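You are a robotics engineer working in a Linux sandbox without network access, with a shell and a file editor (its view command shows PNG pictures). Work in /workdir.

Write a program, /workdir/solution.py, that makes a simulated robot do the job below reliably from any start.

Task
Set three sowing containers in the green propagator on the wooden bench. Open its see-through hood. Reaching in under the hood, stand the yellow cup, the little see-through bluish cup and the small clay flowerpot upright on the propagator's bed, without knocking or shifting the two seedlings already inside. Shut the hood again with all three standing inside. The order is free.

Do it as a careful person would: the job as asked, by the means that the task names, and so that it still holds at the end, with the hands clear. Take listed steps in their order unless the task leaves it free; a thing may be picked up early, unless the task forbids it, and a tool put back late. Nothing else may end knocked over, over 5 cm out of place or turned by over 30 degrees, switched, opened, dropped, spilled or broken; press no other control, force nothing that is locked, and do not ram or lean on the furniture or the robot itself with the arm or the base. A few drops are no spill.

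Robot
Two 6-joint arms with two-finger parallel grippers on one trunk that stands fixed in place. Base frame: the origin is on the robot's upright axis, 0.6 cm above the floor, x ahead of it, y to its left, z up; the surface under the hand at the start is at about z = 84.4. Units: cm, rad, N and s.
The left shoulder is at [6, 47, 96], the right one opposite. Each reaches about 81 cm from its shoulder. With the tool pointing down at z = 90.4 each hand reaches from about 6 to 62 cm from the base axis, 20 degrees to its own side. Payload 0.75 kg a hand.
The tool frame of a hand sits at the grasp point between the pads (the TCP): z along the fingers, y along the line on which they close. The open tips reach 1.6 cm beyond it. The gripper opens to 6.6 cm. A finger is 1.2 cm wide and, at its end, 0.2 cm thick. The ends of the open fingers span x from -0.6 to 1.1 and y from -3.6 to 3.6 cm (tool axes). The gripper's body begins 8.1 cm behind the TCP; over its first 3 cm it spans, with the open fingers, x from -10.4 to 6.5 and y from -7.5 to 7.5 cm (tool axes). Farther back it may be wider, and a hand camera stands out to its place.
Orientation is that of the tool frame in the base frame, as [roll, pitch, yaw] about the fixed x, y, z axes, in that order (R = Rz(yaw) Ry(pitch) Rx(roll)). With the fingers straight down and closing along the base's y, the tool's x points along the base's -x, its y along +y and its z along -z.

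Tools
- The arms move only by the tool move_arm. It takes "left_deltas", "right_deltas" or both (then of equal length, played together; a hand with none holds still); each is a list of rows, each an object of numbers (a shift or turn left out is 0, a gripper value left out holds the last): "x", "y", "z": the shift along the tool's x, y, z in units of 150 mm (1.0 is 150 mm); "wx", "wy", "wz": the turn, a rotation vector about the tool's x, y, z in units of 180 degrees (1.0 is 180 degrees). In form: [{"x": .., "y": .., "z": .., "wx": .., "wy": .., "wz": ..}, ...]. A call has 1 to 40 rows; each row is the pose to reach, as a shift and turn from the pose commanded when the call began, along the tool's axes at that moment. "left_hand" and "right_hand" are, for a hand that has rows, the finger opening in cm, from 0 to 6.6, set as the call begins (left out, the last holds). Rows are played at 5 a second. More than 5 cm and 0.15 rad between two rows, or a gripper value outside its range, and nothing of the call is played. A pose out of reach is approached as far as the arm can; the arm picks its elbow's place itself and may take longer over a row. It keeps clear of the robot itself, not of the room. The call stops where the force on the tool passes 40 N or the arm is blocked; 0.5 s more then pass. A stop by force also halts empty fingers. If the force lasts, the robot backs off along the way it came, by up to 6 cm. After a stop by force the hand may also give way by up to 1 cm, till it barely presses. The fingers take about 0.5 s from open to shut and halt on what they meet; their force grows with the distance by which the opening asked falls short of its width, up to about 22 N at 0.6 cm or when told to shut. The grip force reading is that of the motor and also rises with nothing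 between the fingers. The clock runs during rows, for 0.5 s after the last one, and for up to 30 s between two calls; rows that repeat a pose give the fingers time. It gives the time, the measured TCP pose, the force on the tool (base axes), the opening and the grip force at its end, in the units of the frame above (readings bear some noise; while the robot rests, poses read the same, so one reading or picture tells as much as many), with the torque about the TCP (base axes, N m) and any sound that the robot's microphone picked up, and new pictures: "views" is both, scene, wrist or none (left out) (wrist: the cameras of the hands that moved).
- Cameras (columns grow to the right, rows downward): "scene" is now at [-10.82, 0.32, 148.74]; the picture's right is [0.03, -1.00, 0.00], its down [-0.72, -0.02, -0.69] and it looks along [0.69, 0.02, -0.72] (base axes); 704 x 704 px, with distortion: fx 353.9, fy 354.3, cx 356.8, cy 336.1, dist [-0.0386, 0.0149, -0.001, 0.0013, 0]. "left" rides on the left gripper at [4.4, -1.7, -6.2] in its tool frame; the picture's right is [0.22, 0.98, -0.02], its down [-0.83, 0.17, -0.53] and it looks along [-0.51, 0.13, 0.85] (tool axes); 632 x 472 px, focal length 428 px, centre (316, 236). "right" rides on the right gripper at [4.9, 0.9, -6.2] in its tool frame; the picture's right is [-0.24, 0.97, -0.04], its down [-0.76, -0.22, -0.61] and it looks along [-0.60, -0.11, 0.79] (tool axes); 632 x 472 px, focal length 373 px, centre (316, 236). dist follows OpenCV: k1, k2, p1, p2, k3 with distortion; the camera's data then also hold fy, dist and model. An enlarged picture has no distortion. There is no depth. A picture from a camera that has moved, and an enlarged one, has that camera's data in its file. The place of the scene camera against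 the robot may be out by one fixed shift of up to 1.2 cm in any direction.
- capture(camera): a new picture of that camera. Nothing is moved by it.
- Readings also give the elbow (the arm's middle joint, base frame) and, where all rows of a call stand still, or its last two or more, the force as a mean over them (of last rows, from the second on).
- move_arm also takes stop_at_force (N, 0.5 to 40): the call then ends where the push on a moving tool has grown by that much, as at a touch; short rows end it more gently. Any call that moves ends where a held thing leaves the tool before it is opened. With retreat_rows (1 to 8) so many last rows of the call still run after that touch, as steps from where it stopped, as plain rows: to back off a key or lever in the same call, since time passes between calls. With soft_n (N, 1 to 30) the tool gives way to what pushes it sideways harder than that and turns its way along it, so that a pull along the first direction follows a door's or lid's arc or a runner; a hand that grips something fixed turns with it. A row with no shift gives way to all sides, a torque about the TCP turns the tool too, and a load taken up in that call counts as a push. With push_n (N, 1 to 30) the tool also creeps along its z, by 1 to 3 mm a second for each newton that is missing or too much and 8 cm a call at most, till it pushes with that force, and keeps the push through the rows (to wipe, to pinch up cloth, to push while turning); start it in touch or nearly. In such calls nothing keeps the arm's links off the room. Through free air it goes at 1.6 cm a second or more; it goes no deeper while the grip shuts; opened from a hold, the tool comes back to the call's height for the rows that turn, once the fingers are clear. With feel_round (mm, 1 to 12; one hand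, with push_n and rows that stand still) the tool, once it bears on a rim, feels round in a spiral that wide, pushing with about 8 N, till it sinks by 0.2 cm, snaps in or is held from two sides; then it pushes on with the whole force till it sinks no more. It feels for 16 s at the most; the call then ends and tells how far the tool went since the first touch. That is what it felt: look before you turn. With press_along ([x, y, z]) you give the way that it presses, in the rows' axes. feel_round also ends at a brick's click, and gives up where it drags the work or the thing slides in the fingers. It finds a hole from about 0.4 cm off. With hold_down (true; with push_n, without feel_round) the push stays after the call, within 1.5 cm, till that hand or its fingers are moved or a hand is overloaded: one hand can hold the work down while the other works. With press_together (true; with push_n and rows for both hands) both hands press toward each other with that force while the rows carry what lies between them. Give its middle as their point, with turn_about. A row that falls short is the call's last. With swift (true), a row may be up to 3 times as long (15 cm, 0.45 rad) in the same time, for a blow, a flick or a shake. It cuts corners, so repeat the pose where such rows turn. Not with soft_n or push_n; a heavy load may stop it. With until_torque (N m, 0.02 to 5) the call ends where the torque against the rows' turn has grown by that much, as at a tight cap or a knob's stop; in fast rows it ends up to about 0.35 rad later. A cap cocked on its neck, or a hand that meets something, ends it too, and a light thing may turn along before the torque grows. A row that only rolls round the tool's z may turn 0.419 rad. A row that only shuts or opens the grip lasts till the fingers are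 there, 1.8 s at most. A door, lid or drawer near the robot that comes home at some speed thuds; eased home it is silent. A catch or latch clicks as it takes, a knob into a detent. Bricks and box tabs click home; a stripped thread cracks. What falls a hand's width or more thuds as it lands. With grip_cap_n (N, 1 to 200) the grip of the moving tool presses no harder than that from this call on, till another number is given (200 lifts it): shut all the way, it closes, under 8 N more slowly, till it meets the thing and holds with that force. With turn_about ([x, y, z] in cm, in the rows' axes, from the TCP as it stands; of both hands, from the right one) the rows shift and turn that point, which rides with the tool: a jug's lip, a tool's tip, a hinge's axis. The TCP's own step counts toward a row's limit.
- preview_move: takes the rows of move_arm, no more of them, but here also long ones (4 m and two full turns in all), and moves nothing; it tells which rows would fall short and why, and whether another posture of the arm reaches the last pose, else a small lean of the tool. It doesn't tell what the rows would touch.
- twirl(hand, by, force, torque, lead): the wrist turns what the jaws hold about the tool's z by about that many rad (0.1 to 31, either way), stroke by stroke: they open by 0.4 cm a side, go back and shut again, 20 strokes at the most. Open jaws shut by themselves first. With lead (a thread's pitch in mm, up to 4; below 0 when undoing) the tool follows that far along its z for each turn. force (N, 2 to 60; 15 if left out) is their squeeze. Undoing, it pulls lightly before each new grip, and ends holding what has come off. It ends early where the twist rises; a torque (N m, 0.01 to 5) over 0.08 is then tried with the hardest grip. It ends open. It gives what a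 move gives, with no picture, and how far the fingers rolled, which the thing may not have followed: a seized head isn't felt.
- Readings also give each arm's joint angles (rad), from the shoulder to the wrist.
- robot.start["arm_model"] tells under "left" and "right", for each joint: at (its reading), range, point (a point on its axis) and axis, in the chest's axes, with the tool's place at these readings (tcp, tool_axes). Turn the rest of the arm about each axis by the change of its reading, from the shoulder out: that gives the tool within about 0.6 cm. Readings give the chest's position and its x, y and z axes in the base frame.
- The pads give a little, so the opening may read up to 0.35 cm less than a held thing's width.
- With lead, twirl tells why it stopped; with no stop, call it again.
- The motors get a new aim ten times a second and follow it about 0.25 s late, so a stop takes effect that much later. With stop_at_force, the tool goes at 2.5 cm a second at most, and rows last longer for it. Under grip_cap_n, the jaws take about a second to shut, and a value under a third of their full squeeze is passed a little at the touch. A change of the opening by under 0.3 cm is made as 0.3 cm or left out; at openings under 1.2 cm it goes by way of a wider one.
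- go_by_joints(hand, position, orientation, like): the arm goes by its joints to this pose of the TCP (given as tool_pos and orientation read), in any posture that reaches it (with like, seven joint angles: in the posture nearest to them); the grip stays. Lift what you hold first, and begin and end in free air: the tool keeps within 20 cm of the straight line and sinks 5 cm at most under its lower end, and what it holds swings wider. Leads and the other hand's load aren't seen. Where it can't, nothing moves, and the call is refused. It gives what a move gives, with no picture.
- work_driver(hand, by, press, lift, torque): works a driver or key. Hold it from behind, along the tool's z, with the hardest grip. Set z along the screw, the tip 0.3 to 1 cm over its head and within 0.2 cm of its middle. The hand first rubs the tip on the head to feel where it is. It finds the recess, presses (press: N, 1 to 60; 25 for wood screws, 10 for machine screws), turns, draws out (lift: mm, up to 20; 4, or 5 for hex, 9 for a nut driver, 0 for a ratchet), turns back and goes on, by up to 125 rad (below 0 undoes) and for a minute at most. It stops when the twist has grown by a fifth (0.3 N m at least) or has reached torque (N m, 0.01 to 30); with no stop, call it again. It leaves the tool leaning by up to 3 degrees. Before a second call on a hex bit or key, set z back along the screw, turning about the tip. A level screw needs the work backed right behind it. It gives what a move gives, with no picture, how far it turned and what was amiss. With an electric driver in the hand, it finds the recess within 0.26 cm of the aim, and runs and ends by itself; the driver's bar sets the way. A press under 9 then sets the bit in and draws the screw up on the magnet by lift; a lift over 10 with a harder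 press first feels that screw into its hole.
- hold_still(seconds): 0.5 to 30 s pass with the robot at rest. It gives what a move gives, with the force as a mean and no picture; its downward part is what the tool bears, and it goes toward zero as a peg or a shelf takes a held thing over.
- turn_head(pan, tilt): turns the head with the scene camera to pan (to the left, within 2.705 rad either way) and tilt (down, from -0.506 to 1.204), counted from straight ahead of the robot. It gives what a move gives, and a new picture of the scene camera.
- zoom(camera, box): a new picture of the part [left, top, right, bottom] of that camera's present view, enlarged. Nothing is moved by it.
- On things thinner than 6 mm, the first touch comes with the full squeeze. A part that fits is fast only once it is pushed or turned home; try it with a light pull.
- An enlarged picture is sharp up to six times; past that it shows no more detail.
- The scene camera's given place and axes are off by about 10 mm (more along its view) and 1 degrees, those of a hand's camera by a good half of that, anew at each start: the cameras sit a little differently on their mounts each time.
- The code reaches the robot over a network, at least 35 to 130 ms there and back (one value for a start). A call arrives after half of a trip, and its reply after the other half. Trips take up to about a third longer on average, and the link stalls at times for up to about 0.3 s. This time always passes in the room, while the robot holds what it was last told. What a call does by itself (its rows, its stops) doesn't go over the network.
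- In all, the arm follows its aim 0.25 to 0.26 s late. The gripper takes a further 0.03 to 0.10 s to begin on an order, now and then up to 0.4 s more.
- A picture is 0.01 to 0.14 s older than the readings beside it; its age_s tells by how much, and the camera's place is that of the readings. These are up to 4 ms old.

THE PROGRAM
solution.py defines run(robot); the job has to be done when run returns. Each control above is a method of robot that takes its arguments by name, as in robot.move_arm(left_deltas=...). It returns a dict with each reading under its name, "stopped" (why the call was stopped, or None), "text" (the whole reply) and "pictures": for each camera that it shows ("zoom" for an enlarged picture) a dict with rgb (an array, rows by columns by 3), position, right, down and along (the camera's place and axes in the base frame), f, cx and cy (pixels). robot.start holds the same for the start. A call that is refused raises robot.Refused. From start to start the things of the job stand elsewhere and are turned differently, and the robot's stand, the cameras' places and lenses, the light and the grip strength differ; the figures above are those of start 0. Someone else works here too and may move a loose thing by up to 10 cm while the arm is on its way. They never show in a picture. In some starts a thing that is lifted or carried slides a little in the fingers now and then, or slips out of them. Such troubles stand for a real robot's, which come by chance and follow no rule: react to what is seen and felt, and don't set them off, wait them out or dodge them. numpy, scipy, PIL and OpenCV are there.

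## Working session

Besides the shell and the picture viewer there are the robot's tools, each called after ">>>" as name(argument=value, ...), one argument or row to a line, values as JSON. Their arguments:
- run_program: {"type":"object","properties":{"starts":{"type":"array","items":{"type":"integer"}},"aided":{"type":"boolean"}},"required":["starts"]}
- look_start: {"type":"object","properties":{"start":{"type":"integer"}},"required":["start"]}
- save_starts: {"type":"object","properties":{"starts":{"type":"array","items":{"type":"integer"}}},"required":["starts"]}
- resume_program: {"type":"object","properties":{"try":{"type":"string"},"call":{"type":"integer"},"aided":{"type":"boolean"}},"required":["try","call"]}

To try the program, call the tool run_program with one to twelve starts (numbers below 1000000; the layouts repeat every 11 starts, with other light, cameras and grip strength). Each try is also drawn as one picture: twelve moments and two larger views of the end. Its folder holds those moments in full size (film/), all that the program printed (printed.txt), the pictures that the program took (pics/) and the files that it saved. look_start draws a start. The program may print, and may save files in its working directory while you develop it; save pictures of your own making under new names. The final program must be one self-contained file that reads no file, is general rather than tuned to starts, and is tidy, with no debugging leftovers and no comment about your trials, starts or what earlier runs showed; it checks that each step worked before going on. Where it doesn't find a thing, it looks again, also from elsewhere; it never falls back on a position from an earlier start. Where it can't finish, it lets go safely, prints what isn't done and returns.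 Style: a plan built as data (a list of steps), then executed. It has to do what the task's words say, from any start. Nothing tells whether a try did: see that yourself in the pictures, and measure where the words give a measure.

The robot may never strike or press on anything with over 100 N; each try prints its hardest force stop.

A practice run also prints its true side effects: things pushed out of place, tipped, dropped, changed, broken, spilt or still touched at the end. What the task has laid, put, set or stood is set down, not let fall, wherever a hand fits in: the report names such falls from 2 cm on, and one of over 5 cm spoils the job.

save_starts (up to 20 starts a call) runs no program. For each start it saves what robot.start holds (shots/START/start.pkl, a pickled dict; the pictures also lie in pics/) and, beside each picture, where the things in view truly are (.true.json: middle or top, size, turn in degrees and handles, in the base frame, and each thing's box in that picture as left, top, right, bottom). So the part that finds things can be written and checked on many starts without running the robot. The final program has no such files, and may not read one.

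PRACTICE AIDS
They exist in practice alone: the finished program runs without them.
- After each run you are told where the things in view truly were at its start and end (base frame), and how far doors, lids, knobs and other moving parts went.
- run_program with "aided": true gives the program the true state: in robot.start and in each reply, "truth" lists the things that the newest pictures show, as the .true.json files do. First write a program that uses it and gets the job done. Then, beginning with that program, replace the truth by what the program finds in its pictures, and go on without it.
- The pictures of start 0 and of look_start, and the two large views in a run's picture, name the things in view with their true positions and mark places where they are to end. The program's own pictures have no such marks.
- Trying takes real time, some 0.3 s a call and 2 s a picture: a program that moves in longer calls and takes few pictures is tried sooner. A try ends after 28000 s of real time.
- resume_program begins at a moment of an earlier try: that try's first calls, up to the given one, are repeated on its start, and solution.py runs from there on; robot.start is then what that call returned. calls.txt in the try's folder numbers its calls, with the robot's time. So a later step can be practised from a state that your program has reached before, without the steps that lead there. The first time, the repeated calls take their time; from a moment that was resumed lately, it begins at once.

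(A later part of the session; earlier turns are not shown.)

```bash
cd /workdir && cat src/c_things.py src/d_arm.py
```

```text
# --------------------------------------------------------------------------------------
# The things of the job. The world's frame is the propagator's: it lies on the bench
# under the middle of the bed, with x toward the hinge and z up.
# --------------------------------------------------------------------------------------

BED_HEIGHT, BED_HALF = 5.0, np.array([11.0, 19.0])
BASE_LOW, BASE_HIGH = np.array([-13.0, -21.0, 0.0]), np.array([13.0, 21.0, BED_HEIGHT])
BASE_ROUNDING, CONTROLS_DEPTH = 0.6, 2.8
HOOD_LOW, HOOD_HIGH = np.array([-12.5, -20.5, 5.2]), np.array([12.5, 20.5, 20.1])
HINGE, HANDLE = np.array([12.8, 0.0, 6.0]), np.array([-15.75, 0.0, 12.05])
HANDLE_HALF, HANDLE_RADIUS, HOOD_WALL = 5.0, 0.48, 0.3
HOOD_OPEN = np.radians(48)


def box_corners(low, high):
    return grid(*zip(low, high))


def box_edges(low, high):
    """The twelve edges of a box, each as its two ends."""
    return [(a, b) for a, b in itertools.combinations(box_corners(low, high), 2)
            if (a != b).sum() == 1]


def hood_frame(angle):
    return shift(*HINGE) @ turn(Y, angle) @ shift(*-HINGE)


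def base_outline(eye):
    low, high = BASE_LOW + BASE_ROUNDING, BASE_HIGH - BASE_ROUNDING
    return np.vstack([edge for a, b in box_edges(low, high) for edge in
                      rod_edges(a, b, BASE_ROUNDING, eye, 4 + int(length(b - a) / 2),
                                a + b - low - high)])


def hood_outline(angle, eye):
    eye = local(hood_frame(angle), eye)
    edges = [straight_edge(a, b, int(length(b - a) / 2), 0.5)
             for a, b in box_edges(HOOD_LOW, HOOD_HIGH)]
    bar = np.array([0, HANDLE_HALF - 1, 0])
    edges += rod_edges(HANDLE - bar, HANDLE + bar, HANDLE_RADIUS, eye, 10)
    for y in (HANDLE_HALF, -HANDLE_HALF):
        edges += rod_edges(HANDLE + [1, y, 0], HANDLE + [2.8, y, 0], HANDLE_RADIUS, eye, 4)
    return carried(hood_frame(angle), np.vstack(edges))


def propagator_outline(angle, eye):
    return np.vstack([base_outline(eye), hood_outline(angle, eye)])


def base_distance(points):
    return box_distance(points, BASE_LOW - [CONTROLS_DEPTH, 0, 0], BASE_HIGH)


def hood_distance(points, angle):
    """The distance from the hood's walls and roof."""
    points = local(hood_frame(angle), points)
    points[..., :2] = np.abs(points[..., :2])
    return np.min([box_distance(points, np.where(axis, HOOD_HIGH - HOOD_WALL, HOOD_LOW), HOOD_HIGH)
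                   for axis in np.eye(3)], 0)


def handle_distance(points, angle):
    half = np.array([0, HANDLE_HALF, 0]) + HANDLE_RADIUS
    return box_distance(local(hood_frame(angle), points), HANDLE - half,
                        np.r_[HOOD_LOW[X], HANDLE[1:]] + half)


@dataclass(frozen=True)
class Kind:
    """A kind of conical pot. Its true size is measured; its proportions are these."""
    name: str
    radius: float   # typical, at the rim
    height: float   # in rim radii
    profile: tuple  # cones, each (height, radius) below and above, as shares of the rim's
    wall: float     # its thickness in cm
    tint: tuple     # its tone less that of the bench's wood

    def standing(self, foot):
        return Pot(self, shift(*foot), self.radius, self.radius * self.height)


CONTAINERS = (
    Kind("yellow cup", 3.82, 2.63, ((0, 0.785, 1, 1),), 0.32, (-0.15, 0.0, 0.73)),
    Kind("bluish cup", 3.03, 2.0, ((0, 0.807, 1, 1),), 0.3, (0.0, -0.41, -0.44)),
    Kind("clay flowerpot", 3.8, 1.75, ((0, 0.704, 0.8, 0.925), (0.8, 0.99, 1, 1)), 0.4,
         (-0.43, 0.45, 0.15)))
SEEDLING = Kind("seedling", 3.3, 1.9, ((0, 0.72, 1, 1),), 0.2, (-0.6, -0.3, -0.35))


@dataclass(frozen=True, eq=False)
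class Pot:
    """A container or a seedling's pot; its frame lies in the middle of its foot."""
    kind: Kind
    frame: np.ndarray
    radius: float
    height: float

    @property
    def foot(self):
        return self.frame[:3, 3]

    @property
    def middle(self):
        return place(self.frame, [0, 0, self.height / 2])

    @property
    def foot_radius(self):
        return self.radius * self.kind.profile[0][1]

    @property
    def tilt(self):
        return np.arccos(np.clip(self.frame[Z, Z], -1, 1))

    def at(self, frame):
        return replace(self, frame=frame)

    def lying(self, ground, heading):
        """The pot on its side, with its middle over a point of the ground."""
        taper = np.arctan2(self.radius - self.foot_radius, self.height)
        return self.at(shift(*ground) @ shift(z=self.radius_at(self.height / 2)) @ turn(Z, heading)
                       @ turn(Y, np.pi / 2 - taper) @ shift(z=-self.height / 2))

    def varied(self, values):
        """The pot shifted (three values), tilted about its rim (two), scaled and stretched."""
        rim = shift(z=self.height)
        return Pot(self.kind, self.frame @ rim @ frame_of([*values[:5], 0]) @ inverse(rim),
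                   self.radius * (1 + values[5]), self.height * (1 + values[5] + values[6]))

    def radius_at(self, z):
        return np.interp(z, [0, self.height], [self.foot_radius, self.radius])

    def distance(self, points):
        points = local(self.frame, points)
        z = points[..., Z]
        out = length(points[..., :2]) - self.radius_at(z)
        up = np.maximum(z - self.height, -z)
        return np.hypot(np.maximum(out, 0), np.maximum(up, 0)) + np.minimum(np.maximum(out, up), 0)

    def rings(self, shares=(0, 0.5, 1), count=10, grow=0.0):
        """Points round its wall, in its own frame."""
        angles = np.arange(count) * 2 * np.pi / count
        return np.vstack([round_edge(self.radius_at(z) + grow, z, angles)[:, :3]
                          for z in np.multiply(shares, self.height)])

    def outline(self, eye):
        eye = local(self.frame, eye)
        facing, far = np.arctan2(eye[Y], eye[X]), length(eye[:2])
        cones = np.multiply(self.kind.profile, [self.height, self.radius] * 2)
        edges = []
        for z0, r0, z1, r1 in cones:
            half = np.arccos(np.clip((r0 + (r1 - r0) * (eye[Z] - z0) / (z1 - z0)) / far, -1, 0.98))
            angles = facing + half * np.linspace(-1, 1, 20)
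            low, high = round_edge(r0, z0, angles, half > 0.3), round_edge(r1, z1, angles)
            edges += [low] + [straight_edge(low[i, :3], high[i, :3], 2 + round(13 * share),
                                            half > 0.3)
                              for i in (0, -1) for share in [(z1 - z0) / self.height]]
        around = np.linspace(-np.pi, np.pi, 48, endpoint=False)
        from_above = eye[Z] > self.height
        edges.append(round_edge(self.radius, self.height, facing + around,
                                from_above | (np.abs(around) < half)))
        edges.append(round_edge(self.radius - self.kind.wall, self.height, facing + around[::2],
                                0.6 * from_above))
        return carried(self.frame, np.vstack(edges))


class Clutter:
    """Whatever else stands on the bench, as filled cells of a grid over it."""
    CORNER, CELL, SHAPE = np.array([-30.0, -150.0, 0.0]), 1.5, (64, 140, 32)

    def __init__(self, filled, bare):
        self.filled, self.bare = filled, bare
        self.distances = self.CELL * ndimage.distance_transform_edt(~filled)
        self.rooms = self.CELL * ndimage.distance_transform_edt(bare)

    @classmethod
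    def centres(cls):
        return cls.CORNER + cls.CELL * np.moveaxis(np.indices(cls.SHAPE), 0, -1)

    def look_up(self, table, points):
        cells = np.moveaxis((points - self.CORNER) / self.CELL, -1, 0)[:table.ndim]
        return ndimage.map_coordinates(table, cells, order=1, mode="nearest")

    def distance(self, points):
        return self.look_up(self.distances, points)

    def room(self, points):
        """How far the bench was seen to be bare round these points."""
        return self.look_up(self.rooms, points)


@dataclass(frozen=True)
class Scene:
    """What the arms have to keep clear of."""
    hood_angle: float = 0.0
    containers: dict = field(default_factory=dict)
    seedlings: tuple = ()
    clutter: Clutter = None

    def with_pot(self, pot):
        return replace(self, containers={**self.containers, pot.kind: pot})

    def without(self, *kinds):
        return replace(self, containers={kind: pot for kind, pot in self.containers.items()
                                         if kind not in kinds})

    def support_distance(self, points):
        return np.minimum(points[..., Z], base_distance(points))

    def thing_distance(self, points):
        """The distance from all but bench and base, less an allowance for delicate things."""
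        distances = [hood_distance(points, self.hood_angle),
                     handle_distance(points, self.hood_angle)]
        distances += [pot.distance(points) for pot in self.containers.values()]
        for pot in self.seedlings:
            leaves = place(pot.frame, [0, 0, pot.height + 1.5])
            distances += [pot.distance(points) - 0.5, length(points - leaves) - 2.5]
        if self.clutter:
            distances.append(self.clutter.distance(points) - 1.5)
        return np.min(distances, 0)


# --------------------------------------------------------------------------------------
# An arm: where its hand truly is, what it would touch, and how it is moved
# --------------------------------------------------------------------------------------

WIDE_OPEN = 6.6
STRAIGHT_WRIST = 0.17
ROW_KEYS, ROW_UNITS = ("x", "y", "z", "wx", "wy", "wz"), np.repeat([15.0, np.pi], 3)

# How far off may be: the shoulder's frame, the joints' zeros and the hand camera's frame.
ERROR_SPREAD = np.array([1.8, 1.8, 1.5, 0.008, 0.008, 0.02]
                        + [0.004, 0.008, 0.008, 0.035, 0.035, 0.035]
                        + [0.3, 0.3, 0.5, 0.012, 0.012, 0.012])

# By how many degrees a joint stays off its command: at rest, and against its motion,
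# each as a constant and as a part for each N m of load.
SAG = np.array([[0, 0.2, -0.1, 0, 0, 0], [0, 0.165, 0.15, 0.5, 0.35, 0.7]])
FRICTION = np.array([[0.18, 0.34, 0.26, 0.22, 0.22, 0.18], [0, 0.095, 0.055, 0, 0, 0]])


class Trouble(Exception):
    """A step didn't work out."""


class Arm:
    def __init__(self, robot, side):
        self.robot, self.side, self.reading = robot, side, robot.start
        self.signs = np.array([-SIDES[side], 1, 1, -SIDES[side], 1, -SIDES[side]])
        self.shoulder = shift(*np.add(robot.start["chest position"],
                                      robot.start["arm_model"][side]["point"][1]))
        self.command = self.shoulder @ links(self.q)[2]
        self.bracket = inverse(self.command) @ camera_frame(robot.start["pictures"][side])
        self.stand = np.eye(4)  # the robot's base frame in the world
        self.errors, self.doubt = np.zeros(18), np.diag(ERROR_SPREAD ** 2)
        self.sightings = []
        self.directions, self.trim = np.zeros(6, int), np.zeros((3, 6))
        self.opening = WIDE_OPEN
        self.load = None        # the pot that it holds, in the tool's frame
        self.other = None

    @property
    def q(self):
        return np.delete(self.reading[f"{self.side}_joint angles"], 2) * self.signs

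    @property
    def width(self):
        return self.reading[f"{self.side}_width"]

    @property
    def bend(self):
        return 1 if self.q[4] + self.errors[10] > 0 else -1

    def root(self, errors):
        return self.stand @ self.shoulder @ frame_of(errors[:6])

    def tool(self, q=None, errors=None):
        """The tool's true frame in the world at joint readings q."""
        q, errors = self.q if q is None else q, self.errors if errors is None else errors
        return self.root(errors) @ links(q + errors[6:12])[2]

    def camera(self, q=None, errors=None):
        errors = self.errors if errors is None else errors
        return self.tool(q, errors) @ self.bracket @ frame_of(errors[12:])

    def joints(self, tool, bend):
        """The joint readings at which the tool truly has this frame in the world."""
        return joints_for(inverse(self.root(self.errors)) @ tool, bend) - self.errors[6:12]

    def calibrate(self):
        """Estimates the errors from sightings: joints, camera frame and its information."""
        prior = np.diag(ERROR_SPREAD ** -2)
        for _ in range(6):
            normal, pull = prior.copy(), -prior @ self.errors
            for q, frame, information in self.sightings:
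                miss, slope = slopes(lambda e: motion_of(inverse(frame) @ self.camera(q, e)),
                                     self.errors, 1e-6)
                weighted = slope.T @ information / np.sqrt(1 + miss @ information @ miss / 12)
                normal, pull = normal + weighted @ slope, pull - weighted @ miss
            self.doubt = inverse(normal)
            self.errors = self.errors + self.doubt @ pull

    def balls(self, q, opening):
        """Centres and radii of balls that cover the hand, and then the rest of the arm."""
        finger = FINGER_BALLS + [0, opening / 2, 0, 0]
        lens = np.r_[place(self.bracket, [0, 0, -1.2]), 1.6]
        hand = np.vstack([finger, finger * [1, -1, 1, 1], lens, BODY_BALLS])
        elbow, wrist, tool = links(q + self.errors[6:12])
        shares = np.linspace(0, 1, 8)[:, None]
        centres = np.concatenate([spread_over(tool, hand[:, :3]),
                                  wrist[:, None] + (elbow - wrist)[:, None] * shares,
                                  elbow[:, None] * shares[:-1:2]], 1)
        return place(self.root(self.errors), centres), np.r_[hand[:, 3], [4] * 8, 0, 4, 4, 4]

    def clearance(self, q, scene, opening=None, load=None, resting=False):
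        """For a stack of joint readings, how far arm and load stay from everything.

        A resting load may touch the bench or the bed.
        """
        result = np.full(len(q), -9.0)
        usable = in_range(q)
        if not usable.any():
            return result
        q = q[usable]
        centres, radii = self.balls(q, self.opening if opening is None else opening)
        gaps = np.minimum(scene.thing_distance(centres), scene.support_distance(centres))
        other = self.other.balls(self.other.q[None], 0)[0][0]
        for start, end, radius in ((0, -12, 11), (-12, -5, 6), (-5, -4, 6)):
            gaps = np.minimum(gaps, rod_distance(centres, other[start], other[end]) - radius)
        gaps = (gaps - radii).min(1)

        hand, (wrist, elbow, shoulder) = centres[:, :-15], (centres[:, [i]] for i in (-12, -5, -4))
        ahead, aside, _ = np.moveaxis(local(self.stand, hand), -1, 0)
        own = np.min([rod_distance(hand, shoulder - [0, 0, 12], shoulder) - 8,
                      rod_distance(hand, shoulder, elbow) - 4,
                      rod_distance(hand, elbow, wrist) - 4.5,
                      np.maximum(ahead + 8, np.abs(aside) - 58)], 0) - radii[:-15]
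        cramped = (own.min(1) < 0) | (length((wrist - shoulder)[:, 0, :2]) < 6)

        if load:
            wall = spread_over(self.tool(q) @ load.frame, load.rings())
            gaps = np.minimum(gaps, scene.thing_distance(wall).min(1))
            if not resting:
                gaps = np.minimum(gaps, 2 * scene.support_distance(wall).min(1))
        result[usable] = np.where(cramped, -9.0, gaps)
        return result

    def take_reading(self, reply, command):
        self.reading = self.other.reading = reply
        self.command = self.shoulder @ links(self.q)[2] if reply["stopped"] else command

    def play(self, commands, **options):
        """Sends tool frames, in the robot's frame, as rows; tells whether all were played."""
        for part in np.array_split(commands, -(-len(commands) // 40)):
            rows = [dict(zip(ROW_KEYS, map(float, motion / ROW_UNITS)))
                    for motion in motion_of(inverse(self.command) @ part)]
            reply = self.robot.move_arm(**{f"{self.side}_deltas": rows,
                                           f"{self.side}_hand": self.opening}, **options)
            self.take_reading(reply, part[-1])
            if reply["stopped"]:
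                return False
        return True

    def follow(self, path, speed=15.0, free=True, **options):
        """Goes along joint readings at about this many cm a second, leading for sag and
        friction. What is left over after a move through free air trims the next one."""
        path = np.vstack([self.q, path])
        steps = motion_of(inverse(links(path[:-1])[2]) @ links(path[1:])[2])
        rows = np.max([length(steps[:, :3]), 35 * length(steps[:, 3:]),
                       25 * np.abs(np.diff(path, axis=0)).max(1)], 0) / (0.2 * speed)
        rows = np.r_[0, np.cumsum(rows + 1e-6)]
        count = int(rows[-1]) + 2
        pace = np.minimum(np.minimum(np.arange(count), np.arange(count)[::-1]) / 2 + 0.4, 1)
        times = np.r_[0, np.cumsum(pace)] * rows[-1] / pace.sum()
        path = np.stack([np.interp(times, rows, joint) for joint in path.T], -1)

        leads = []
        for move, load in zip(np.diff(path, axis=0), loads(path[1:])):
            self.directions = np.where(np.abs(move) > 3e-4, np.sign(move), self.directions)
            self.directions = self.directions.astype(int)
            lag = SAG[0] + SAG[1] * load - self.directions * (FRICTION[0] + FRICTION[1] * abs(load))
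            leads.append(self.trim[self.directions, range(6)] - np.radians(lag))
        aims = self.shoulder @ links(path[1:] + leads)[2]
        commands = []
        for before, after in zip([self.command, *aims], aims):
            motion = motion_of(inverse(before) @ after)
            parts = int(max(length(motion[:3]) / 4.8, length(motion[3:]) / 0.14)) + 1
            commands += [before @ frame_of(motion * (k + 1) / parts) for k in range(parts)]
        played = self.play(np.array(commands + commands[-1:]), **options)
        if played and free:
            left_over = np.clip(path[-1] - self.q, -0.008, 0.008)
            self.trim[self.directions, range(6)] += 0.6 * left_over
            self.trim = np.clip(self.trim, -0.02, 0.02)
        elif free:
            raise Trouble(f"the {self.side} arm was stopped: {self.reading['stopped']}")
        return played

    def jump(self, q):
        """Goes a short way by the joints, which also fixes where the command lies."""
        tool = self.shoulder @ links(q)[2]
        reply = self.robot.go_by_joints(
            hand=self.side, position=tool[:3, 3].tolist(),
            orientation=Rotation.from_matrix(tool[:3, :3]).as_euler("xyz").tolist(),
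            like=np.insert(q * self.signs, 2, 0).tolist())
        self.take_reading(reply, tool)
        if reply["stopped"]:
            raise Trouble(f"the {self.side} arm was stopped: {reply['stopped']}")

    def travel(self, path, speed=18.0):
        """Follows a path, but passes by the joints where the wrist is straight."""
        straight = np.abs(path[:, 4]) < STRAIGHT_WRIST
        for part in np.split(np.arange(len(path)), np.flatnonzero(np.diff(straight)) + 1):
            if not straight[part[0]]:
                self.follow(path[part], speed)
                continue
            for stretch in np.array_split(part, len(part) // 25 + 1):
                self.jump(path[min(stretch[-1] + 1, len(path) - 1)])

    def settle(self, q, tolerance=0.15):
        """Closes the last millimetres to joint readings q."""
        for _ in range(4):
            if length((self.tool(q) - self.tool())[:3, 3]) < tolerance:
                break
            self.follow(q[None], 5.0)

    def line(self, start, end, bend):
        """Joint readings along a straight line between two tool frames."""
        motion = motion_of(inverse(start) @ end)
        count = 2 + int(max(length(motion[:3]) / 0.7, length(motion[3:]) / 0.03))
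        return self.joints(start @ frame_of(np.linspace(0, 1, count)[:, None] * motion), bend)

    def slide(self, tool, speed=5.0, **options):
        """Moves the tool straight to a frame in the world."""
        path = self.line(self.tool(), tool, self.bend)
        if not np.isfinite(path).all() or np.abs(np.diff(path, axis=0)).max() > 0.5:
            raise Trouble(f"the {self.side} arm can't go straight on")
        return self.follow(path[1:], speed, **options)

    def grip(self, opening, rows=5, **options):
        self.opening = opening
        return self.play(np.array([self.command] * rows), **options)

    def view(self):
        """A new picture of the hand's camera, with the fingers left out."""
        view = View(self.robot.capture(camera=self.side)["pictures"][self.side], self.camera())
        self.hide_fingers(view)
        return view

    def hide_fingers(self, view):
        for side in (1, -1):
            corners = (FINGER_HULL + [0, self.width / 2, 0]) * [1, side, 1]
            view.hide_hull(place(self.tool(), corners), 12)
```

```bash
cd /workdir && cat src/e_route.py src/f_find.py src/g_calibrate.py
```

```text
# --------------------------------------------------------------------------------------
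# Routes through free air
# --------------------------------------------------------------------------------------

JOINT_WEIGHTS = np.array([1.0, 1.0, 0.8, 0.35, 0.45, 0.25])
BENT_WRIST = 0.3
RANDOM = np.random.default_rng(1)


def joint_line(start, end):
    return np.linspace(start, end, 2 + int(np.abs(end - start).max() / 0.025))


def is_smooth(path):
    """Whether joint readings follow each other closely, with the wrist bent throughout."""
    return bool((np.abs(np.diff(path, axis=0)) < 0.25).all()
                and (np.abs(path[:, 4]) > STRAIGHT_WRIST).all())


def shortest_route(nodes, costs, passage):
    """The cheapest chain of passages from node 0 to node 1, trying them only as needed."""
    costs, tried = np.array(costs), {}
    for _ in range(500):
        before = csgraph.dijkstra(costs, indices=0, return_predecessors=True)[1]
        if before[1] < 0:
            break
        chain = [1]
        while chain[0]:
            chain.insert(0, before[chain[0]])
        hops = list(zip(chain, chain[1:]))
        for a, b in sorted(hops, key=min):
            if (a, b) not in tried:
                tried[a, b] = passage(nodes[a], nodes[b])
            if tried[a, b] is None:
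                costs[a, b] = costs[b, a] = np.inf
                break
        else:
            return np.vstack([tried[hop] for hop in hops])
    return None


def clearance_test(arm, ends, scene, margin, **hand):
    """A test of joint readings for a margin that may shrink to what a route's ends have."""
    at_ends = np.maximum(arm.clearance(ends, scene, **hand), -0.5)

    def is_clear(q):
        away = np.abs((q[:, None] - ends) * JOINT_WEIGHTS).max(-1)
        needed = np.minimum(margin, (at_ends - 0.3 + 5 * away).min(1))
        needed = np.where(np.abs(q[:, 4]) < STRAIGHT_WRIST, margin + 3, needed)
        return (arm.clearance(q, scene, **hand) >= needed) | (away.min(1) < 0.01)

    return is_clear


def free_route(arm, start, goal, scene, margin=3.0, **hand):
    """Joint readings that lead from start to goal clear of everything, or None."""
    ends = np.array([start, goal])
    is_clear = clearance_test(arm, ends, scene, margin, **hand)

    def passage(a, b):
        path = joint_line(a, b)
        return path if is_clear(path).all() else None

    count = 400
    nodes = start + (goal - start) * np.clip(RANDOM.uniform(-0.3, 1.3, (count, 1)), 0, 1)
    nodes += RANDOM.uniform(0.1, 1, (count, 1)) * RANDOM.normal([0, -0.4, 0, 0, 0, 0], 0.45,
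                                                                (count, 6))
    nodes = np.vstack([ends, nodes[is_clear(nodes) & (np.abs(nodes[:, 4]) > BENT_WRIST)][:120]])
    costs = length((nodes[:, None] - nodes) * JOINT_WEIGHTS) + 0.1
    return shortest_route(nodes, costs + (np.outer(nodes[:, 4], nodes[:, 4]) < 0), passage)


def level_route(arm, start, goal, scene, load, margin=1.5):
    """A route on which an upright pot stays upright, and low over the bench, or None."""
    ends = np.array([start, goal])
    bend = np.sign(start[4])
    is_clear = clearance_test(arm, ends, scene, margin, load=load, opening=1.0)

    def passage(a, b):
        path = np.vstack([a, arm.line(arm.tool(a), arm.tool(b), bend)[1:-1], b])
        return path if is_smooth(path) and is_clear(path).all() else None

    first, last = arm.tool(ends) @ load.frame
    count = 1500
    share = np.clip(RANDOM.uniform(-0.2, 1.2, count), 0, 1)
    scatter = RANDOM.uniform(0, 1, count) * RANDOM.normal(0, [[12], [9], [0.7]], (3, count))
    x, y = first[:2, 3:] + (last - first)[:2, 3:] * share + scatter[:2]
    z = RANDOM.choice([first[Z, 3], last[Z, 3], 10, 14], count, p=[0.3, 0.5, 0.1, 0.1])
    heading = motion_of(inverse(last) @ first)[5] * (1 - share) + scatter[2]
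    frames = shift(x, y, z) @ turn(Z, heading) @ shift(*-last[:3, 3]) @ last
    nodes = arm.joints(frames @ inverse(load.frame), bend)
    usable = (np.abs(nodes[:, 4]) > BENT_WRIST) & (x > min(first[X, 3], BASE_LOW[X] - 3))
    nodes = np.vstack([ends, nodes[usable][is_clear(nodes[usable])][:150]])
    feet = (arm.tool(nodes) @ load.frame)[:, :3, 3]
    height = scene.support_distance(feet)
    costs = (length(feet[:, None] - feet) * (1 + 0.1 * (height[:, None] + height))
             + 10 * length((nodes[:, None] - nodes) * JOINT_WEIGHTS) + 2)
    return shortest_route(nodes, costs, passage)


def go(arm, goal, scene, margin=3.0):
    """Takes the arm to joint readings through free air."""
    for share in (1, 1, 0.6, 0.3):
        path = free_route(arm, arm.q, goal, scene, share * margin, load=arm.load)
        if path is not None:
            return arm.travel(path)
    raise Trouble(f"there is no free way for the {arm.side} arm")


# --------------------------------------------------------------------------------------
# Finding the propagator with the head's camera
# --------------------------------------------------------------------------------------

ROUGH_BENCH_HEIGHT = 84.4


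class Head:
    """The scene camera."""

    def __init__(self, robot, arms):
        self.robot, self.arms = robot, arms
        self.stand = np.eye(4)  # the robot's base frame in the world
        self.mount = np.eye(4)  # the camera's true frame in the one that is reported
        self.picture = robot.start["pictures"]["scene"]
        self.angles = np.array(robot.start["head pan, tilt"])

    @property
    def frame(self):
        return self.stand @ camera_frame(self.picture) @ self.mount

    def turn_by(self, pan, tilt):
        self.angles = np.clip(self.angles + [pan, tilt], [-1.5, 0.2], [1.5, 1.15])
        reply = self.robot.turn_head(pan=float(self.angles[0]), tilt=float(self.angles[1]))
        self.picture = reply["pictures"]["scene"]

    def aim(self, point):
        x, y, z = np.transpose([self.frame[:3, Z], unit(point - self.frame[:3, 3])])
        self.turn_by(wrap(np.diff(np.arctan2(y, x))[0]), -np.diff(np.arcsin(z))[0])

    def view_of(self, picture):
        view = View(picture, self.frame @ inverse(camera_frame(self.picture))
                    @ camera_frame(picture))
        for arm in self.arms:
            centres, radii = arm.balls(arm.q[None], arm.width)
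            view.hide_balls(centres[0], radii + 0.3)
        return view

    def wide_view(self):
        self.picture = self.robot.capture(camera="scene")["pictures"]["scene"]
        return self.view_of(self.picture)

    def close_view(self, point, radius):
        """An enlarged picture of what lies within a radius of a point."""
        wide = View(self.picture, self.frame)
        half = np.clip(radius * wide.focal[0] / local(self.frame, point)[Z],
                       wide.size.min() / 12, wide.size.min() / 2)
        middle = np.clip(wide.pixels(point), half, wide.size - half)
        box = [int(edge) for edge in np.r_[middle - half, middle + half]]
        return self.view_of(self.robot.zoom(camera="scene", box=box)["pictures"]["zoom"])

    def set_frame(self, frame):
        """Takes the camera to be at this frame in the world, on a robot that stands level."""
        reported = camera_frame(self.picture)
        heading = turn(Z, motion_of(frame @ inverse(reported))[5])
        self.stand = shift(*frame[:3, 3]) @ heading @ shift(*-reported[:3, 3])
        self.mount = inverse(self.stand @ reported) @ frame
        for arm in self.arms:
            arm.stand = self.stand


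def mean_at(view, image, points):
    """An image's mean over each set of points, and the share of the set that shows."""
    pixels = view.pixels(points)
    shown = view.shows(pixels)
    return (view.at(image, pixels) * shown).sum(-1) / np.maximum(shown.sum(-1), 1), shown.mean(-1)


def peaks(places, scores, count, apart):
    """The indices of the best scores whose places lie well apart."""
    found = []
    for _ in range(count):
        found.append(np.argmax(scores))
        scores = np.where(length(places - places[found[-1]]) < apart, -np.inf, scores)
    return found


def redness_at(view, frames, points):
    """For each frame, how light and red a view is at its points, and the share that shows."""
    return mean_at(view, view.tone @ [0.5, 1, 0], spread_over(frames, points))


def propagator_guesses(view):
    """Frames, best first, at which a view shows a green slab of the base's size on wood."""
    inside = np.vstack([grid([-10, -3, 4], [-18, -9, 0, 9, 18], [BED_HEIGHT]),
                        grid([BASE_LOW[X]], np.linspace(-19, 19, 8), [2])])
    borders = [grid([-15, -17], np.linspace(-19, 19, 6), [0])]
    borders += [grid([-13, -9, -5], [y], [2]) for y in (-25, 25)]
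    poses = grid(np.arange(15, 95, 1.5), np.arange(-100, 100, 1.5), np.arange(-0.5, 0.51, 0.1))
    frames = shift(poses[:, 0], poses[:, 1], ROUGH_BENCH_HEIGHT) @ turn(Z, poses[:, 2])
    green, shown = redness_at(view, frames, inside)
    front, right, left = [np.maximum(wood - green, 0) * np.minimum(2 * share, 1) for wood, share
                          in (redness_at(view, frames, border) for border in borders)]
    return frames[peaks(poses, np.minimum(2 * shown, 1) * front * (right + left), 2, 15)]


def base_offset(view):
    """The small shift and turn at which the base's silhouette best parts green from wood."""
    outline = base_outline(view.eye)
    points, along = outline[outline[:, 6] > 0, :3], outline[outline[:, 6] > 0, 3:6]
    outward = unit(np.cross(along, view.eye - points))
    outward *= np.sign((outward * (points - [0, 0, BED_HEIGHT / 2])).sum(1))[:, None]
    poses = grid(*[np.arange(-7, 7.1, 0.5)] * 2, np.arange(-0.21, 0.22, 0.03))
    frames = shift(poses[:, 0], poses[:, 1]) @ turn(Z, poses[:, 2])
    redness = view.tone @ [0.5, 1, 0]
    outer, inner = (view.pixels(spread_over(frames, points + k * outward)) for k in (0.7, -0.7))
    steps = np.clip(view.at(redness, outer) - view.at(redness, inner), 0, 0.4)
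    return frames[np.argmax((steps * view.shows(outer) * view.shows(inner)).sum(1))]


def hood_angle_guess(view):
    """The hood's angle at which its outline lies nearest to the edges in a view."""
    angles = np.radians(np.arange(0, 51))
    return angles[np.argmax([view.edge_match(hood_outline(a, view.eye)) for a in angles])]


def fit_propagator(view, angle, looseness=1.0):
    """The fit of the propagator's outline, the camera's frame and the hood's angle.

    With no angle, the base alone is fitted.
    """
    def model(values):
        frame = shift(*values[6] * unit(view.eye)) @ frame_of(values[:6]) @ view.frame
        if angle is None:
            return base_outline(view.eye), frame
        return propagator_outline(angle + values[7], view.eye), frame

    spread = np.r_[looseness * np.array([0.4, 0.4, 0.4, 0.015, 0.015, 0.03, 2.0]), 0.03]
    fit = fit_outline(view, model, spread, search=angle is not None)
    DEBUG('propagator', view, *model(fit.values), fit)
    return fit, model(fit.values)[1], (angle or 0) + fit.values[7]


def find_propagator(head):
    """Makes the propagator's frame the world's, and returns the hood's angle."""
    for pan in (0, 0.4, -0.8, -0.4, 1.6):
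        head.set_frame(camera_frame(head.picture))
        head.turn_by(pan, 0)
        for guess in propagator_guesses(head.view_of(head.picture)):
            head.set_frame(inverse(guess) @ camera_frame(head.picture))
            head.aim(np.array([0, -20, 0]))
            view = head.close_view(np.array([0, 0, 10]), 36)
            view.frame = inverse(base_offset(view)) @ view.frame
            view.frame = fit_propagator(view, None)[1]
            for _ in range(2):
                fit, view.frame, angle = fit_propagator(view, hood_angle_guess(view))
            if fit.support > 0.5 and fit.visible > 0.6:
                head.set_frame(view.frame)
                return angle
    raise Trouble("the propagator is nowhere to be seen")


def measure_hood(head):
    view = head.close_view(np.array([0, 0, 14]), 36)
    fit, _, angle = fit_propagator(view, hood_angle_guess(view), 0.2)
    if fit.support < 0.4:
        raise Trouble("the hood can't be made out")
    return angle


# --------------------------------------------------------------------------------------
# Calibrating an arm by its hand's pictures of the propagator
# --------------------------------------------------------------------------------------

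SIGHTING_NOISE = np.diag(np.repeat([0.08, 0.002], 3) ** 2)
SIGHTINGS_NEEDED = 6


def camera_slope(arm, q):
    """How the hand camera's frame at joint readings q depends on the arm's errors."""
    back = inverse(arm.camera(q))
    return slopes(lambda errors: motion_of(back @ arm.camera(q, errors)), arm.errors, 1e-6)[1]


def take_sighting(arm, scene):
    """Refines the arm's calibration by a picture from where it is; tells whether it could."""
    view, slope = arm.view(), camera_slope(arm, arm.q)
    spread = np.sqrt(np.diag(slope @ arm.doubt @ slope.T + 9 * SIGHTING_NOISE))
    outline = propagator_outline(scene.hood_angle, view.eye)
    fit = fit_outline(view, lambda values: (outline, view.frame @ frame_of(values)), spread)
    DEBUG('sighting', view, outline, view.frame @ frame_of(fit.values), fit)
    if fit.support < 0.45 or fit.visible < 0.3:
        return False
    information = fit.information / 4
    information = np.linalg.solve(np.eye(6) + information @ SIGHTING_NOISE, information)
    arm.sightings.append((arm.q, view.frame @ frame_of(fit.values), information))
    arm.calibrate()
    return True


def viewing_poses(arm, scene, count=600):
    """Random joint readings at which the hand's camera overlooks the propagator."""
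    def between(low, high):
        return RANDOM.uniform(low, high, count)

    cameras = (shift(between(-10, -4), between(-8, 8), 8) @ turn(Z, between(-1.3, 1.3))
               @ turn(Y, between(0.5, 1.3)) @ shift(x=-between(33, 48)) @ turn(Y, np.pi / 2)
               @ turn(Z, between(-np.pi, np.pi)) @ turn(X, -0.12))
    q = arm.joints(cameras @ inverse(arm.bracket), 1)
    return q[(q[:, 4] > BENT_WRIST) & in_range(q, 0.15) & (arm.clearance(q, scene) > 7)]


def calibrate(arm, scene):
    """Looks at the propagator from the poses that tell most about the arm's errors."""
    def worth(q):
        slope = camera_slope(arm, q)
        gain = np.linalg.slogdet(slope @ arm.doubt @ slope.T + 4 * SIGHTING_NOISE)[1]
        return gain - length((q - arm.q) * JOINT_WEIGHTS)

    for _ in range(2 * SIGHTINGS_NEEDED):
        poses = viewing_poses(arm, scene)[:30]
        if len(arm.sightings) >= SIGHTINGS_NEEDED or not len(poses):
            break
        go(arm, max(poses, key=worth), scene, 6.0)
        take_sighting(arm, scene)
    if len(arm.sightings) < SIGHTINGS_NEEDED - 2:
        raise Trouble(f"the {arm.side} hand's camera doesn't make out the propagator")
```

```bash
cd /workdir && cat src/h_pots.py dev/x_common.py dev/load.py dev/exp1.py dev/exp2.py
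```

```text
# --------------------------------------------------------------------------------------
# Finding the containers, the seedlings and whatever else stands about
# --------------------------------------------------------------------------------------

def pot_spread(along=0.0, up=0.0, tilt=0.0, size=0.0, stretch=0.0):
    return np.array([along, along, up, tilt, tilt, size, stretch]) + 1e-5


def fit_pot(view, pot, spread, search=True):
    """The pot where a view shows it, and the fit."""
    fit = fit_outline(view, lambda values: (pot.varied(values).outline(view.eye), view.frame),
                      spread, search)
    DEBUG(pot.kind.name, view, pot.varied(fit.values).outline(view.eye), None, fit)
    return pot.varied(fit.values), fit


def hide_propagator(view, angle):
    view.hide_hull(box_corners(BASE_LOW - [CONTROLS_DEPTH, 0, 0], BASE_HIGH), 4)
    view.hide_hull(place(hood_frame(angle), box_corners(HOOD_LOW, HOOD_HIGH)), 4)


def wood_tone(view, points):
    pixels = view.pixels(points)
    tones = view.at(view.tone, pixels[view.shows(pixels)])
    return np.median(tones, 0) if len(tones) > 10 else None


def wood_round_base(view):
    """The tone of the wood on which the propagator stands."""
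    points = grid(np.arange(-19, 12), np.arange(-35, 36), [0])
    return wood_tone(view, points[(base_distance(points) > 1)
                                  & (base_distance(0.9 * points + 0.1 * view.eye * [1, 1, 0]) > 1)])


def blob_scores(view, image, centres, radius):
    """How much higher an image is within balls of this radius than round them."""
    ring = radius * round_edge(1, 0, np.arange(12) * np.pi / 6)[:, :3] @ view.frame[:3, :3].T
    inside, shown = mean_at(view, image, centres[:, None] + np.vstack([0.3 * ring[::3], 0.7 * ring]))
    outside, _ = mean_at(view, image, centres[:, None] + 1.7 * ring)
    return (inside - outside) * np.minimum(2 * shown, 1)


def ground_under(points):
    """Points dropped onto the bench or the bed."""
    points = points * [1, 1, 0]
    points[..., Z] = BED_HEIGHT * (box_distance(points, BASE_LOW, BASE_HIGH) <= 0)
    return points


def woodness(view, wood):
    """For each pixel, how much it has the wood's colour (0 to 1)."""
    return np.clip(1.7 - length((view.tone - wood) * [0.25, 1, 1]) / 0.14, 0, 1)


def likeness(view, kind, wood):
    """For each pixel, how much it has a container's colour (0 to 1)."""
    light, red, yellow = np.moveaxis(view.tone - wood, -1, 0)
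    hue = wrap(np.arctan2(yellow, red) - np.arctan2(kind.tint[2], kind.tint[1]))
    return (1 - woodness(view, wood)) * np.exp(-(hue / 0.65) ** 4
                                               - ((light - kind.tint[0]) / 0.45) ** 4)


def container_guesses(view, kind, wood):
    """Places, best first, where a view shows a patch of a container's colour and size."""
    feet = ground_under(grid(np.arange(-22, 50), np.arange(-110, 45), [0]))
    centres = feet + [0, 0, kind.radius * kind.height / 2]
    image = likeness(view, kind, wood) - woodness(view, wood) / 2
    scores = np.minimum(blob_scores(view, image, centres, kind.radius),
                        2 * blob_scores(view, likeness(view, kind, wood), centres, kind.radius))
    return [(feet[i], scores[i]) for i in peaks(view.pixels(centres), scores, 3, 30)]


def overlap(view, image, pot):
    """How well a pot's silhouette agrees with the high part of an image (0 to 1)."""
    hull = view.hull(place(pot.frame, pot.rings(count=24)))
    inside, near = np.zeros((2,) + image.shape, np.uint8)
    cv2.fillConvexPoly(inside, hull, 1)
    cv2.polylines(near, [hull], True, 1, 1 + int(0.3 * np.sqrt(inside.sum())))
    inside, near = inside > view.hidden, (near > inside) & (view.hidden == 0)
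    return image[inside].sum() / (inside.sum() + image[near].sum() + 100)


def examine(view, pot, wood):
    """Makes out a container that is near its believed place, upright or on its side.

    Returns how sure that is (0 to 1) and the pot.
    """
    image = likeness(view, pot.kind, wood)

    def judged(guess, spread):
        found, fit = fit_pot(view, guess, spread)
        DEBUG('overlap', round(overlap(view, image, found), 2))
        return fit.support * overlap(view, image, found) * min(2 * fit.visible, 1), found

    results = [judged(pot, pot_spread(1.5, size=0.06))]
    if results[0][0] < SURE:
        lying = [pot.lying(ground_under(pot.foot), heading) for heading in np.arange(20) * np.pi / 10]
        lying.sort(key=lambda guess: -overlap(view, image, guess))
        results += [judged(guess, [0.1, 1.5, 1.5, 0.2, 0.02, 0.04, 0.001]) for guess in lying[:4]]
    return max(results, key=lambda result: result[0])


SURE = 0.55


def seedling_scores(view, feet):
    """How much a view shows a dark, dull patch of a pot's size over each place on the bed."""
    bed = wood_tone(view, feet)
    if bed is None:
        return np.zeros(len(feet))
    light, red, yellow = np.moveaxis(view.tone - bed, -1, 0)
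    dull = np.clip((red - yellow / 2) / 0.1, 0, 1) * np.clip(0.7 - light / 0.1, 0, 1)
    return blob_scores(view, dull, feet + [0, 0, 3.2], SEEDLING.radius)


import pickle, time
np.set_printoptions(suppress=True,linewidth=200,precision=2)
def truth_frame(h):
    d=np.array(h['pivot'])-h['handles'][0]; return shift(*h['pivot'])@turn(Z,np.arctan2(d[1],d[0]))@shift(-12.8,0,-6)
TNAME={'yellow cup':'yellow drinking cup','bluish cup':'dosing cup','clay flowerpot':'small clay flowerpot'}
def truth_pot(t,kind,F):
    c=local(F,t['centre']); return Pot(kind,shift(c[0],c[1],c[2]-t['size'][2]/2),t['size'][0]/2,t['size'][2])
def truth_scene(T):
    F=truth_frame(T['propagator hood'])
    H=np.zeros(Clutter.SHAPE[:2]); G=Clutter.centres(); g=G[:,:,0,:2]
    H[(g[...,0]>30)&(g[...,1]<-37)]=25; H[(g[...,0]>28)&(g[...,1]>-19)]=20
    s=local(F,T['pressure sprayer']['centre']) if 'pressure sprayer' in T else np.array([17,-81,0])
    H[length(g-s[:2])<11]=30
    return Scene(np.radians(T['propagator hood']['now']),{k:truth_pot(T[TNAME[k.name]],k,F) for k in CONTAINERS},tuple(truth_pot(T[n+' seedling'],SEEDLING,F) for n in ('basil','mint')),Clutter(G[...,2]<H[...,None],(H==0)&(g[...,0]>-21)&(g[...,1]<-21))),inverse(F)
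_dbg=[0]
def LOG(*a):
    if SAVE is None: return
    with open(SAVE+'debug.txt','a') as f: print(' '.join(map(str,a)).replace('array','').replace('np.float64',''),file=f)
def DEBUG(name,view=None,outline=None,frame=None,fit=None,*rest):
    _dbg[0]+=1
    if not isinstance(view,View): LOG('  #',name,*[x for x in (view,outline,frame,fit)+rest if x is not None]); return
    txt='%s %.2f %.2f'%(name,fit.support,fit.visible) if fit else name
    LOG('  #%03d'%_dbg[0],txt,fit.values if fit else '',*rest)
    if SAVE:
        im=(255*(view.rgb/255)**.75).astype(np.uint8)
        if outline is not None:
            u=view.pixels(outline[:,:3],frame)
            for p in u[(outline[:,6]>0)&view.shows(u)]: cv2.circle(im,(int(round(p[0])),int(round(p[1]))),2,(255,0,255),-1)
        cv2.putText(im,'%03d '%_dbg[0]+txt,(5,25),0,.8,(255,255,255),2)
        cv2.imwrite(SAVE+'d%03d_%s.jpg'%(_dbg[0],name.replace(' ','_')),im[...,::-1])
SAVE='./'
import sys,glob,os
sys.path.insert(0,'/workdir')
for _f in sorted(glob.glob('/workdir/src/*.py'))+['/workdir/dev/x_common.py']:
    exec(compile(open(_f).read(),_f,'exec'))
from mont import mont
def draw(view,outline,frame=None,im=None,col=(255,0,255),text=None):
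    im=view.rgb.astype(np.uint8).copy() if im is None else im
    u=view.pixels(outline[:,:3],frame)
    for p in u[(outline[:,6]>0)&view.shows(u)]: cv2.circle(im,(int(round(p[0])),int(round(p[1]))),2,col,-1)
    if text: cv2.putText(im,text,(5,25),0,.8,(255,255,255),2)
    return im
SAVE=None
DOWN=np.diag([-1.,1,-1,1])
def xpinch(pot,side,lean,flip,depth=None):
    r_in=pot.radius-pot.kind.wall; w=.55; al=.3
    if depth is None: depth=min((1.2*r_in-2*w*np.cos(lean))/np.tan(lean+al)-w*np.sin(lean),2.0)
    ahead=min((depth+w*np.sin(lean))*np.tan(lean+al)/2,.55*r_in)
    z0,r0,z1,r1=pot.kind.profile[-1]; taper=np.arctan2((r1-r0)*pot.radius,(z1-z0)*pot.height)
    return shift(0,side*(pot.radius-pot.kind.wall/2-ahead**2/r_in/4),pot.height)@turn(X,-side*taper)@shift(ahead,0,-depth)@turn(Y,-lean)@DOWN@turn(Z,flip*np.pi)@shift(-.25,0,-1.6)
def tr(robot): return {t['name']:t for t in robot.capture(camera='scene')['truth']}
def zoom_at(robot,P,radius):
    cam=robot.capture(camera='scene')['pictures']['scene']; v=View(cam,camera_frame(cam))
    u=v.pixels(P); h=max(58,radius*cam['f']/local(v.frame,P)[2]); u=np.clip(u,h,704-h)
    return robot.zoom(camera='scene',box=[int(u[0]-h),int(u[1]-h),int(u[0]+h),int(u[1]+h)])
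def run(robot):
    T={t['name']:t for t in robot.start['truth']}; sc,stand=truth_scene(T); F=inverse(stand)
    arms={s:Arm(robot,s) for s in SIDES}
    for s,a in arms.items(): a.other=arms['left' if s=='right' else 'right']; a.stand=stand
    a=arms['left']; t0=time.time(); calibrate(a,sc); print('cal',a.errors,a.reading['time'],time.time()-t0)
    # hood
    ang=np.linspace(sc.hood_angle,HOOD_OPEN,25); best=(-9,)
    for p0 in np.radians([10,20,30,40]):
      for p1 in np.radians([30,40,50,60]):
        for hd in np.radians([-40,-30,-20,-10,0,10,20,30,40]):
          for roll in (1,-1):
            P=np.array([place(hood_frame(x),HANDLE) for x in ang])
            fr=shift(*P.T)@turn(Y,np.linspace(p0,p1,25))@turn(Z,hd)@turn(Y,np.pi/2)@turn(Z,np.pi/2*roll)@shift(x=-.25)
            q=a.joints(np.concatenate([fr[:1]@shift(z=-5),fr,fr[-1:]@shift(z=-5)]),1)
            if not in_range(q,.1).all() or not is_smooth(q[1:-1]): continue
            c=a.clearance(q[:1],sc,3.5)[0]
            s=min(q[:,4].min(),.6)-abs(hd)*.5+min(c,2)*.2-abs(p0-.45)*.2-abs(p1-.8)*.2
            if s>best[0]: best=(s,np.degrees([p0,p1,hd]),roll,c,q,fr)
    print(best[:4]); q,fr=best[4:]
    a.opening=3.5; go(a,q[0],sc); a.settle(q[0]); print('pre',motion_of(inverse(a.tool(q[0]))@a.tool()))
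    DEBUG('pre',a.view(),propagator_outline(sc.hood_angle,a.camera()[:3,3]))
    a.slide(fr[0]); a.settle(q[1]); print('at',motion_of(inverse(fr[0])@a.tool()))
    DEBUG('at',a.view(),propagator_outline(sc.hood_angle,a.camera()[:3,3]))
    a.grip(1.5)
    for i in range(0,24,4):
        ok=a.follow(q[2+i:6+i],6,free=False); r=a.reading
        print('lift',ok,np.degrees(ang[i+4]).round(1),tr(robot)['propagator hood']['now'],motion_of(inverse(fr[i+4])@a.tool()),r['left_wrist_force'],a.width)
    print(r['text'])
    a.grip(3.5); sc=replace(sc,hood_angle=HOOD_OPEN); a.slide(fr[-1]@shift(z=-5)); robot.hold_still(seconds=10); print(tr(robot)['propagator hood'])
    for k in CONTAINERS:
      for lean,depth in ((30,None),(40,None),(50,None),(60,.6),(50,1.6)):
        T=tr(robot)
        if TNAME[k.name] not in T or T[TNAME[k.name]].get('tilt',0)>10: print('lost',k.name); break
        pot=sc.containers[k]; pot=pot.at(truth_pot(T[TNAME[k.name]],k,F).frame); sc=sc.with_pot(pot); best=(-9,)
        for side in (1,-1):
          for flip in (0,1):
            G=xpinch(pot,side,np.radians(lean),flip,depth); fr=pot.frame@turn(Z,np.radians(np.arange(-180,180,10.)))@G
            q=a.joints(fr,1); q2=a.joints(shift(z=5)@fr,1)
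            c=np.minimum(np.minimum(a.clearance(q,sc.without(k),3.0),a.clearance(q2,sc,3.0)),2)+np.nan_to_num(np.minimum(np.minimum(q[:,4],q2[:,4]),.7),nan=-9)*3; j=c.argmax()
            if c[j]>best[0]: best=(c[j],side,flip,G,fr[j],q[j],q2[j])
        if best[0]<2: print('skip',k.name,lean,best[0]); continue
        _,side,flip,G,fr,q,q2=best; a.opening=3.0
        go(a,q2,sc); a.settle(q2); DEBUG('hover',a.view(),pot.outline(a.camera()[:3,3]))
        a.slide(fr,free=False); a.settle(q); e=(a.tool()-fr)[:3,3]
        def st():
            t=tr(robot).get(TNAME[k.name]); 
            return (local(F,t['centre'])-place(a.tool()@inverse(G),[0,0,pot.height/2]),t.get('tilt')) if t else None
        s0=st(); a.grip(0); w=a.width; s1=st()
        a.slide(shift(z=5)@fr); s2=st(); w2=a.width
        DEBUG('held',a.view(),pot.at(a.tool()@inverse(G)).outline(a.camera()[:3,3])); zoom_at(robot,place(F,a.tool()[:3,3]),12)
        a.slide(shift(z=3)@fr,15); a.slide(shift(z=5)@fr,15); robot.hold_still(seconds=10); s3=st()
        a.slide(fr,free=False); a.grip(3.0); a.slide(shift(z=5)@fr)
        print(k.name,lean,depth,side,flip,'err',e,'w',w,w2,'before',s0,'shut',s1,'lift',s2,'later',s3)
PARKED=np.array([1.75,.15,1.3,0,1.7,0])
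def keep(v): return dict(pic=v.picture,frame=v.frame,hidden=v.hidden)
_init=View.__init__
def _i(s,p,f): _init(s,p,f); s.picture=p
View.__init__=_i
def overview_poses(arm,scene,point,count=600):
    b=lambda l,h:RANDOM.uniform(l,h,count)
    C=shift(*point)@turn(Z,b(-np.pi,np.pi))@turn(Y,b(.7,1.15))@shift(x=-b(28,42))@turn(Y,np.pi/2)@turn(Z,b(-np.pi,np.pi))@turn(X,-.2)
    q=arm.joints(C@inverse(arm.bracket),1); ok=(q[:,4]>BENT_WRIST)&in_range(q,.1)&(arm.clearance(q,scene)>6)
    return q[ok],C[ok]
def run(robot):
    T={t['name']:t for t in robot.start['truth']}; sc,stand=truth_scene(T); F=inverse(stand); out=dict(T=T)
    arms=[Arm(robot,s) for s in SIDES]; arms[0].other,arms[1].other=arms[::-1]; head=Head(robot,arms)
    for a in arms:
        P=PARKED*[SIDES[a.side],1,1,1,1,1]; up=np.array([0,-.6,1.35,0,1.9,0]); way=[a.q,up,up+P*[1,0,0,0,0,0],P]
        a.follow(np.vstack([joint_line(x,y) for x,y in zip(way,way[1:])]),20)
    ang=find_propagator(head); LOG('angle',np.degrees([ang,sc.hood_angle]),'stand err',motion_of(inverse(stand)@head.stand),'mount',motion_of(head.mount))
    out['prop']=keep(head.close_view(np.array([0,0,8.]),24))
    wide=head.view_of(head.picture); out['wide']=keep(wide); wood=wood_round_base(wide)
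    for k in CONTAINERS:
        for f,s in container_guesses(wide,k,wood):
            g=k.standing(f); v=head.close_view(g.middle,11); q,p=examine(v,g,wood); t=sc.containers[k]; out.setdefault(k.name,[]).append((f,keep(v)))
            LOG('POT',k.name,'%.2f %.2f'%(s,q),p.foot-t.foot,'dr %.2f dh %.2f'%(p.radius-t.radius,p.height-t.height))
            if q>SURE: break
    views=[]; _v=Arm.view
    def vv(s): v=_v(s); views.append((s,s.q,v)); return v
    Arm.view=vv
    for a in arms:
        if len(viewing_poses(a,sc))<3: continue
        calibrate(a,sc); LOG('cal',a.errors)
        for k in CONTAINERS:
            t=sc.containers[k]; q,C=overview_poses(a,sc,t.middle)
            if not len(q): continue
            go(a,q[np.argmin(C[:,2,2]+.1*length((q-a.q)*JOINT_WEIGHTS))],sc,5); p,fit=fit_pot(a.view(),t,pot_spread(.7,size=.03))
            LOG('WRIST',a.side,k.name,p.foot-t.foot,'dr %.2f dh %.2f'%(p.radius-t.radius,p.height-t.height))
        go(a,PARKED*[SIDES[a.side],1,1,1,1,1],sc,5)
    for a,q,v in views: v.frame=a.camera(q)
    out['wrist']=[keep(v) for a,q,v in views]; pickle.dump(out,open('out.pkl','wb'))
```

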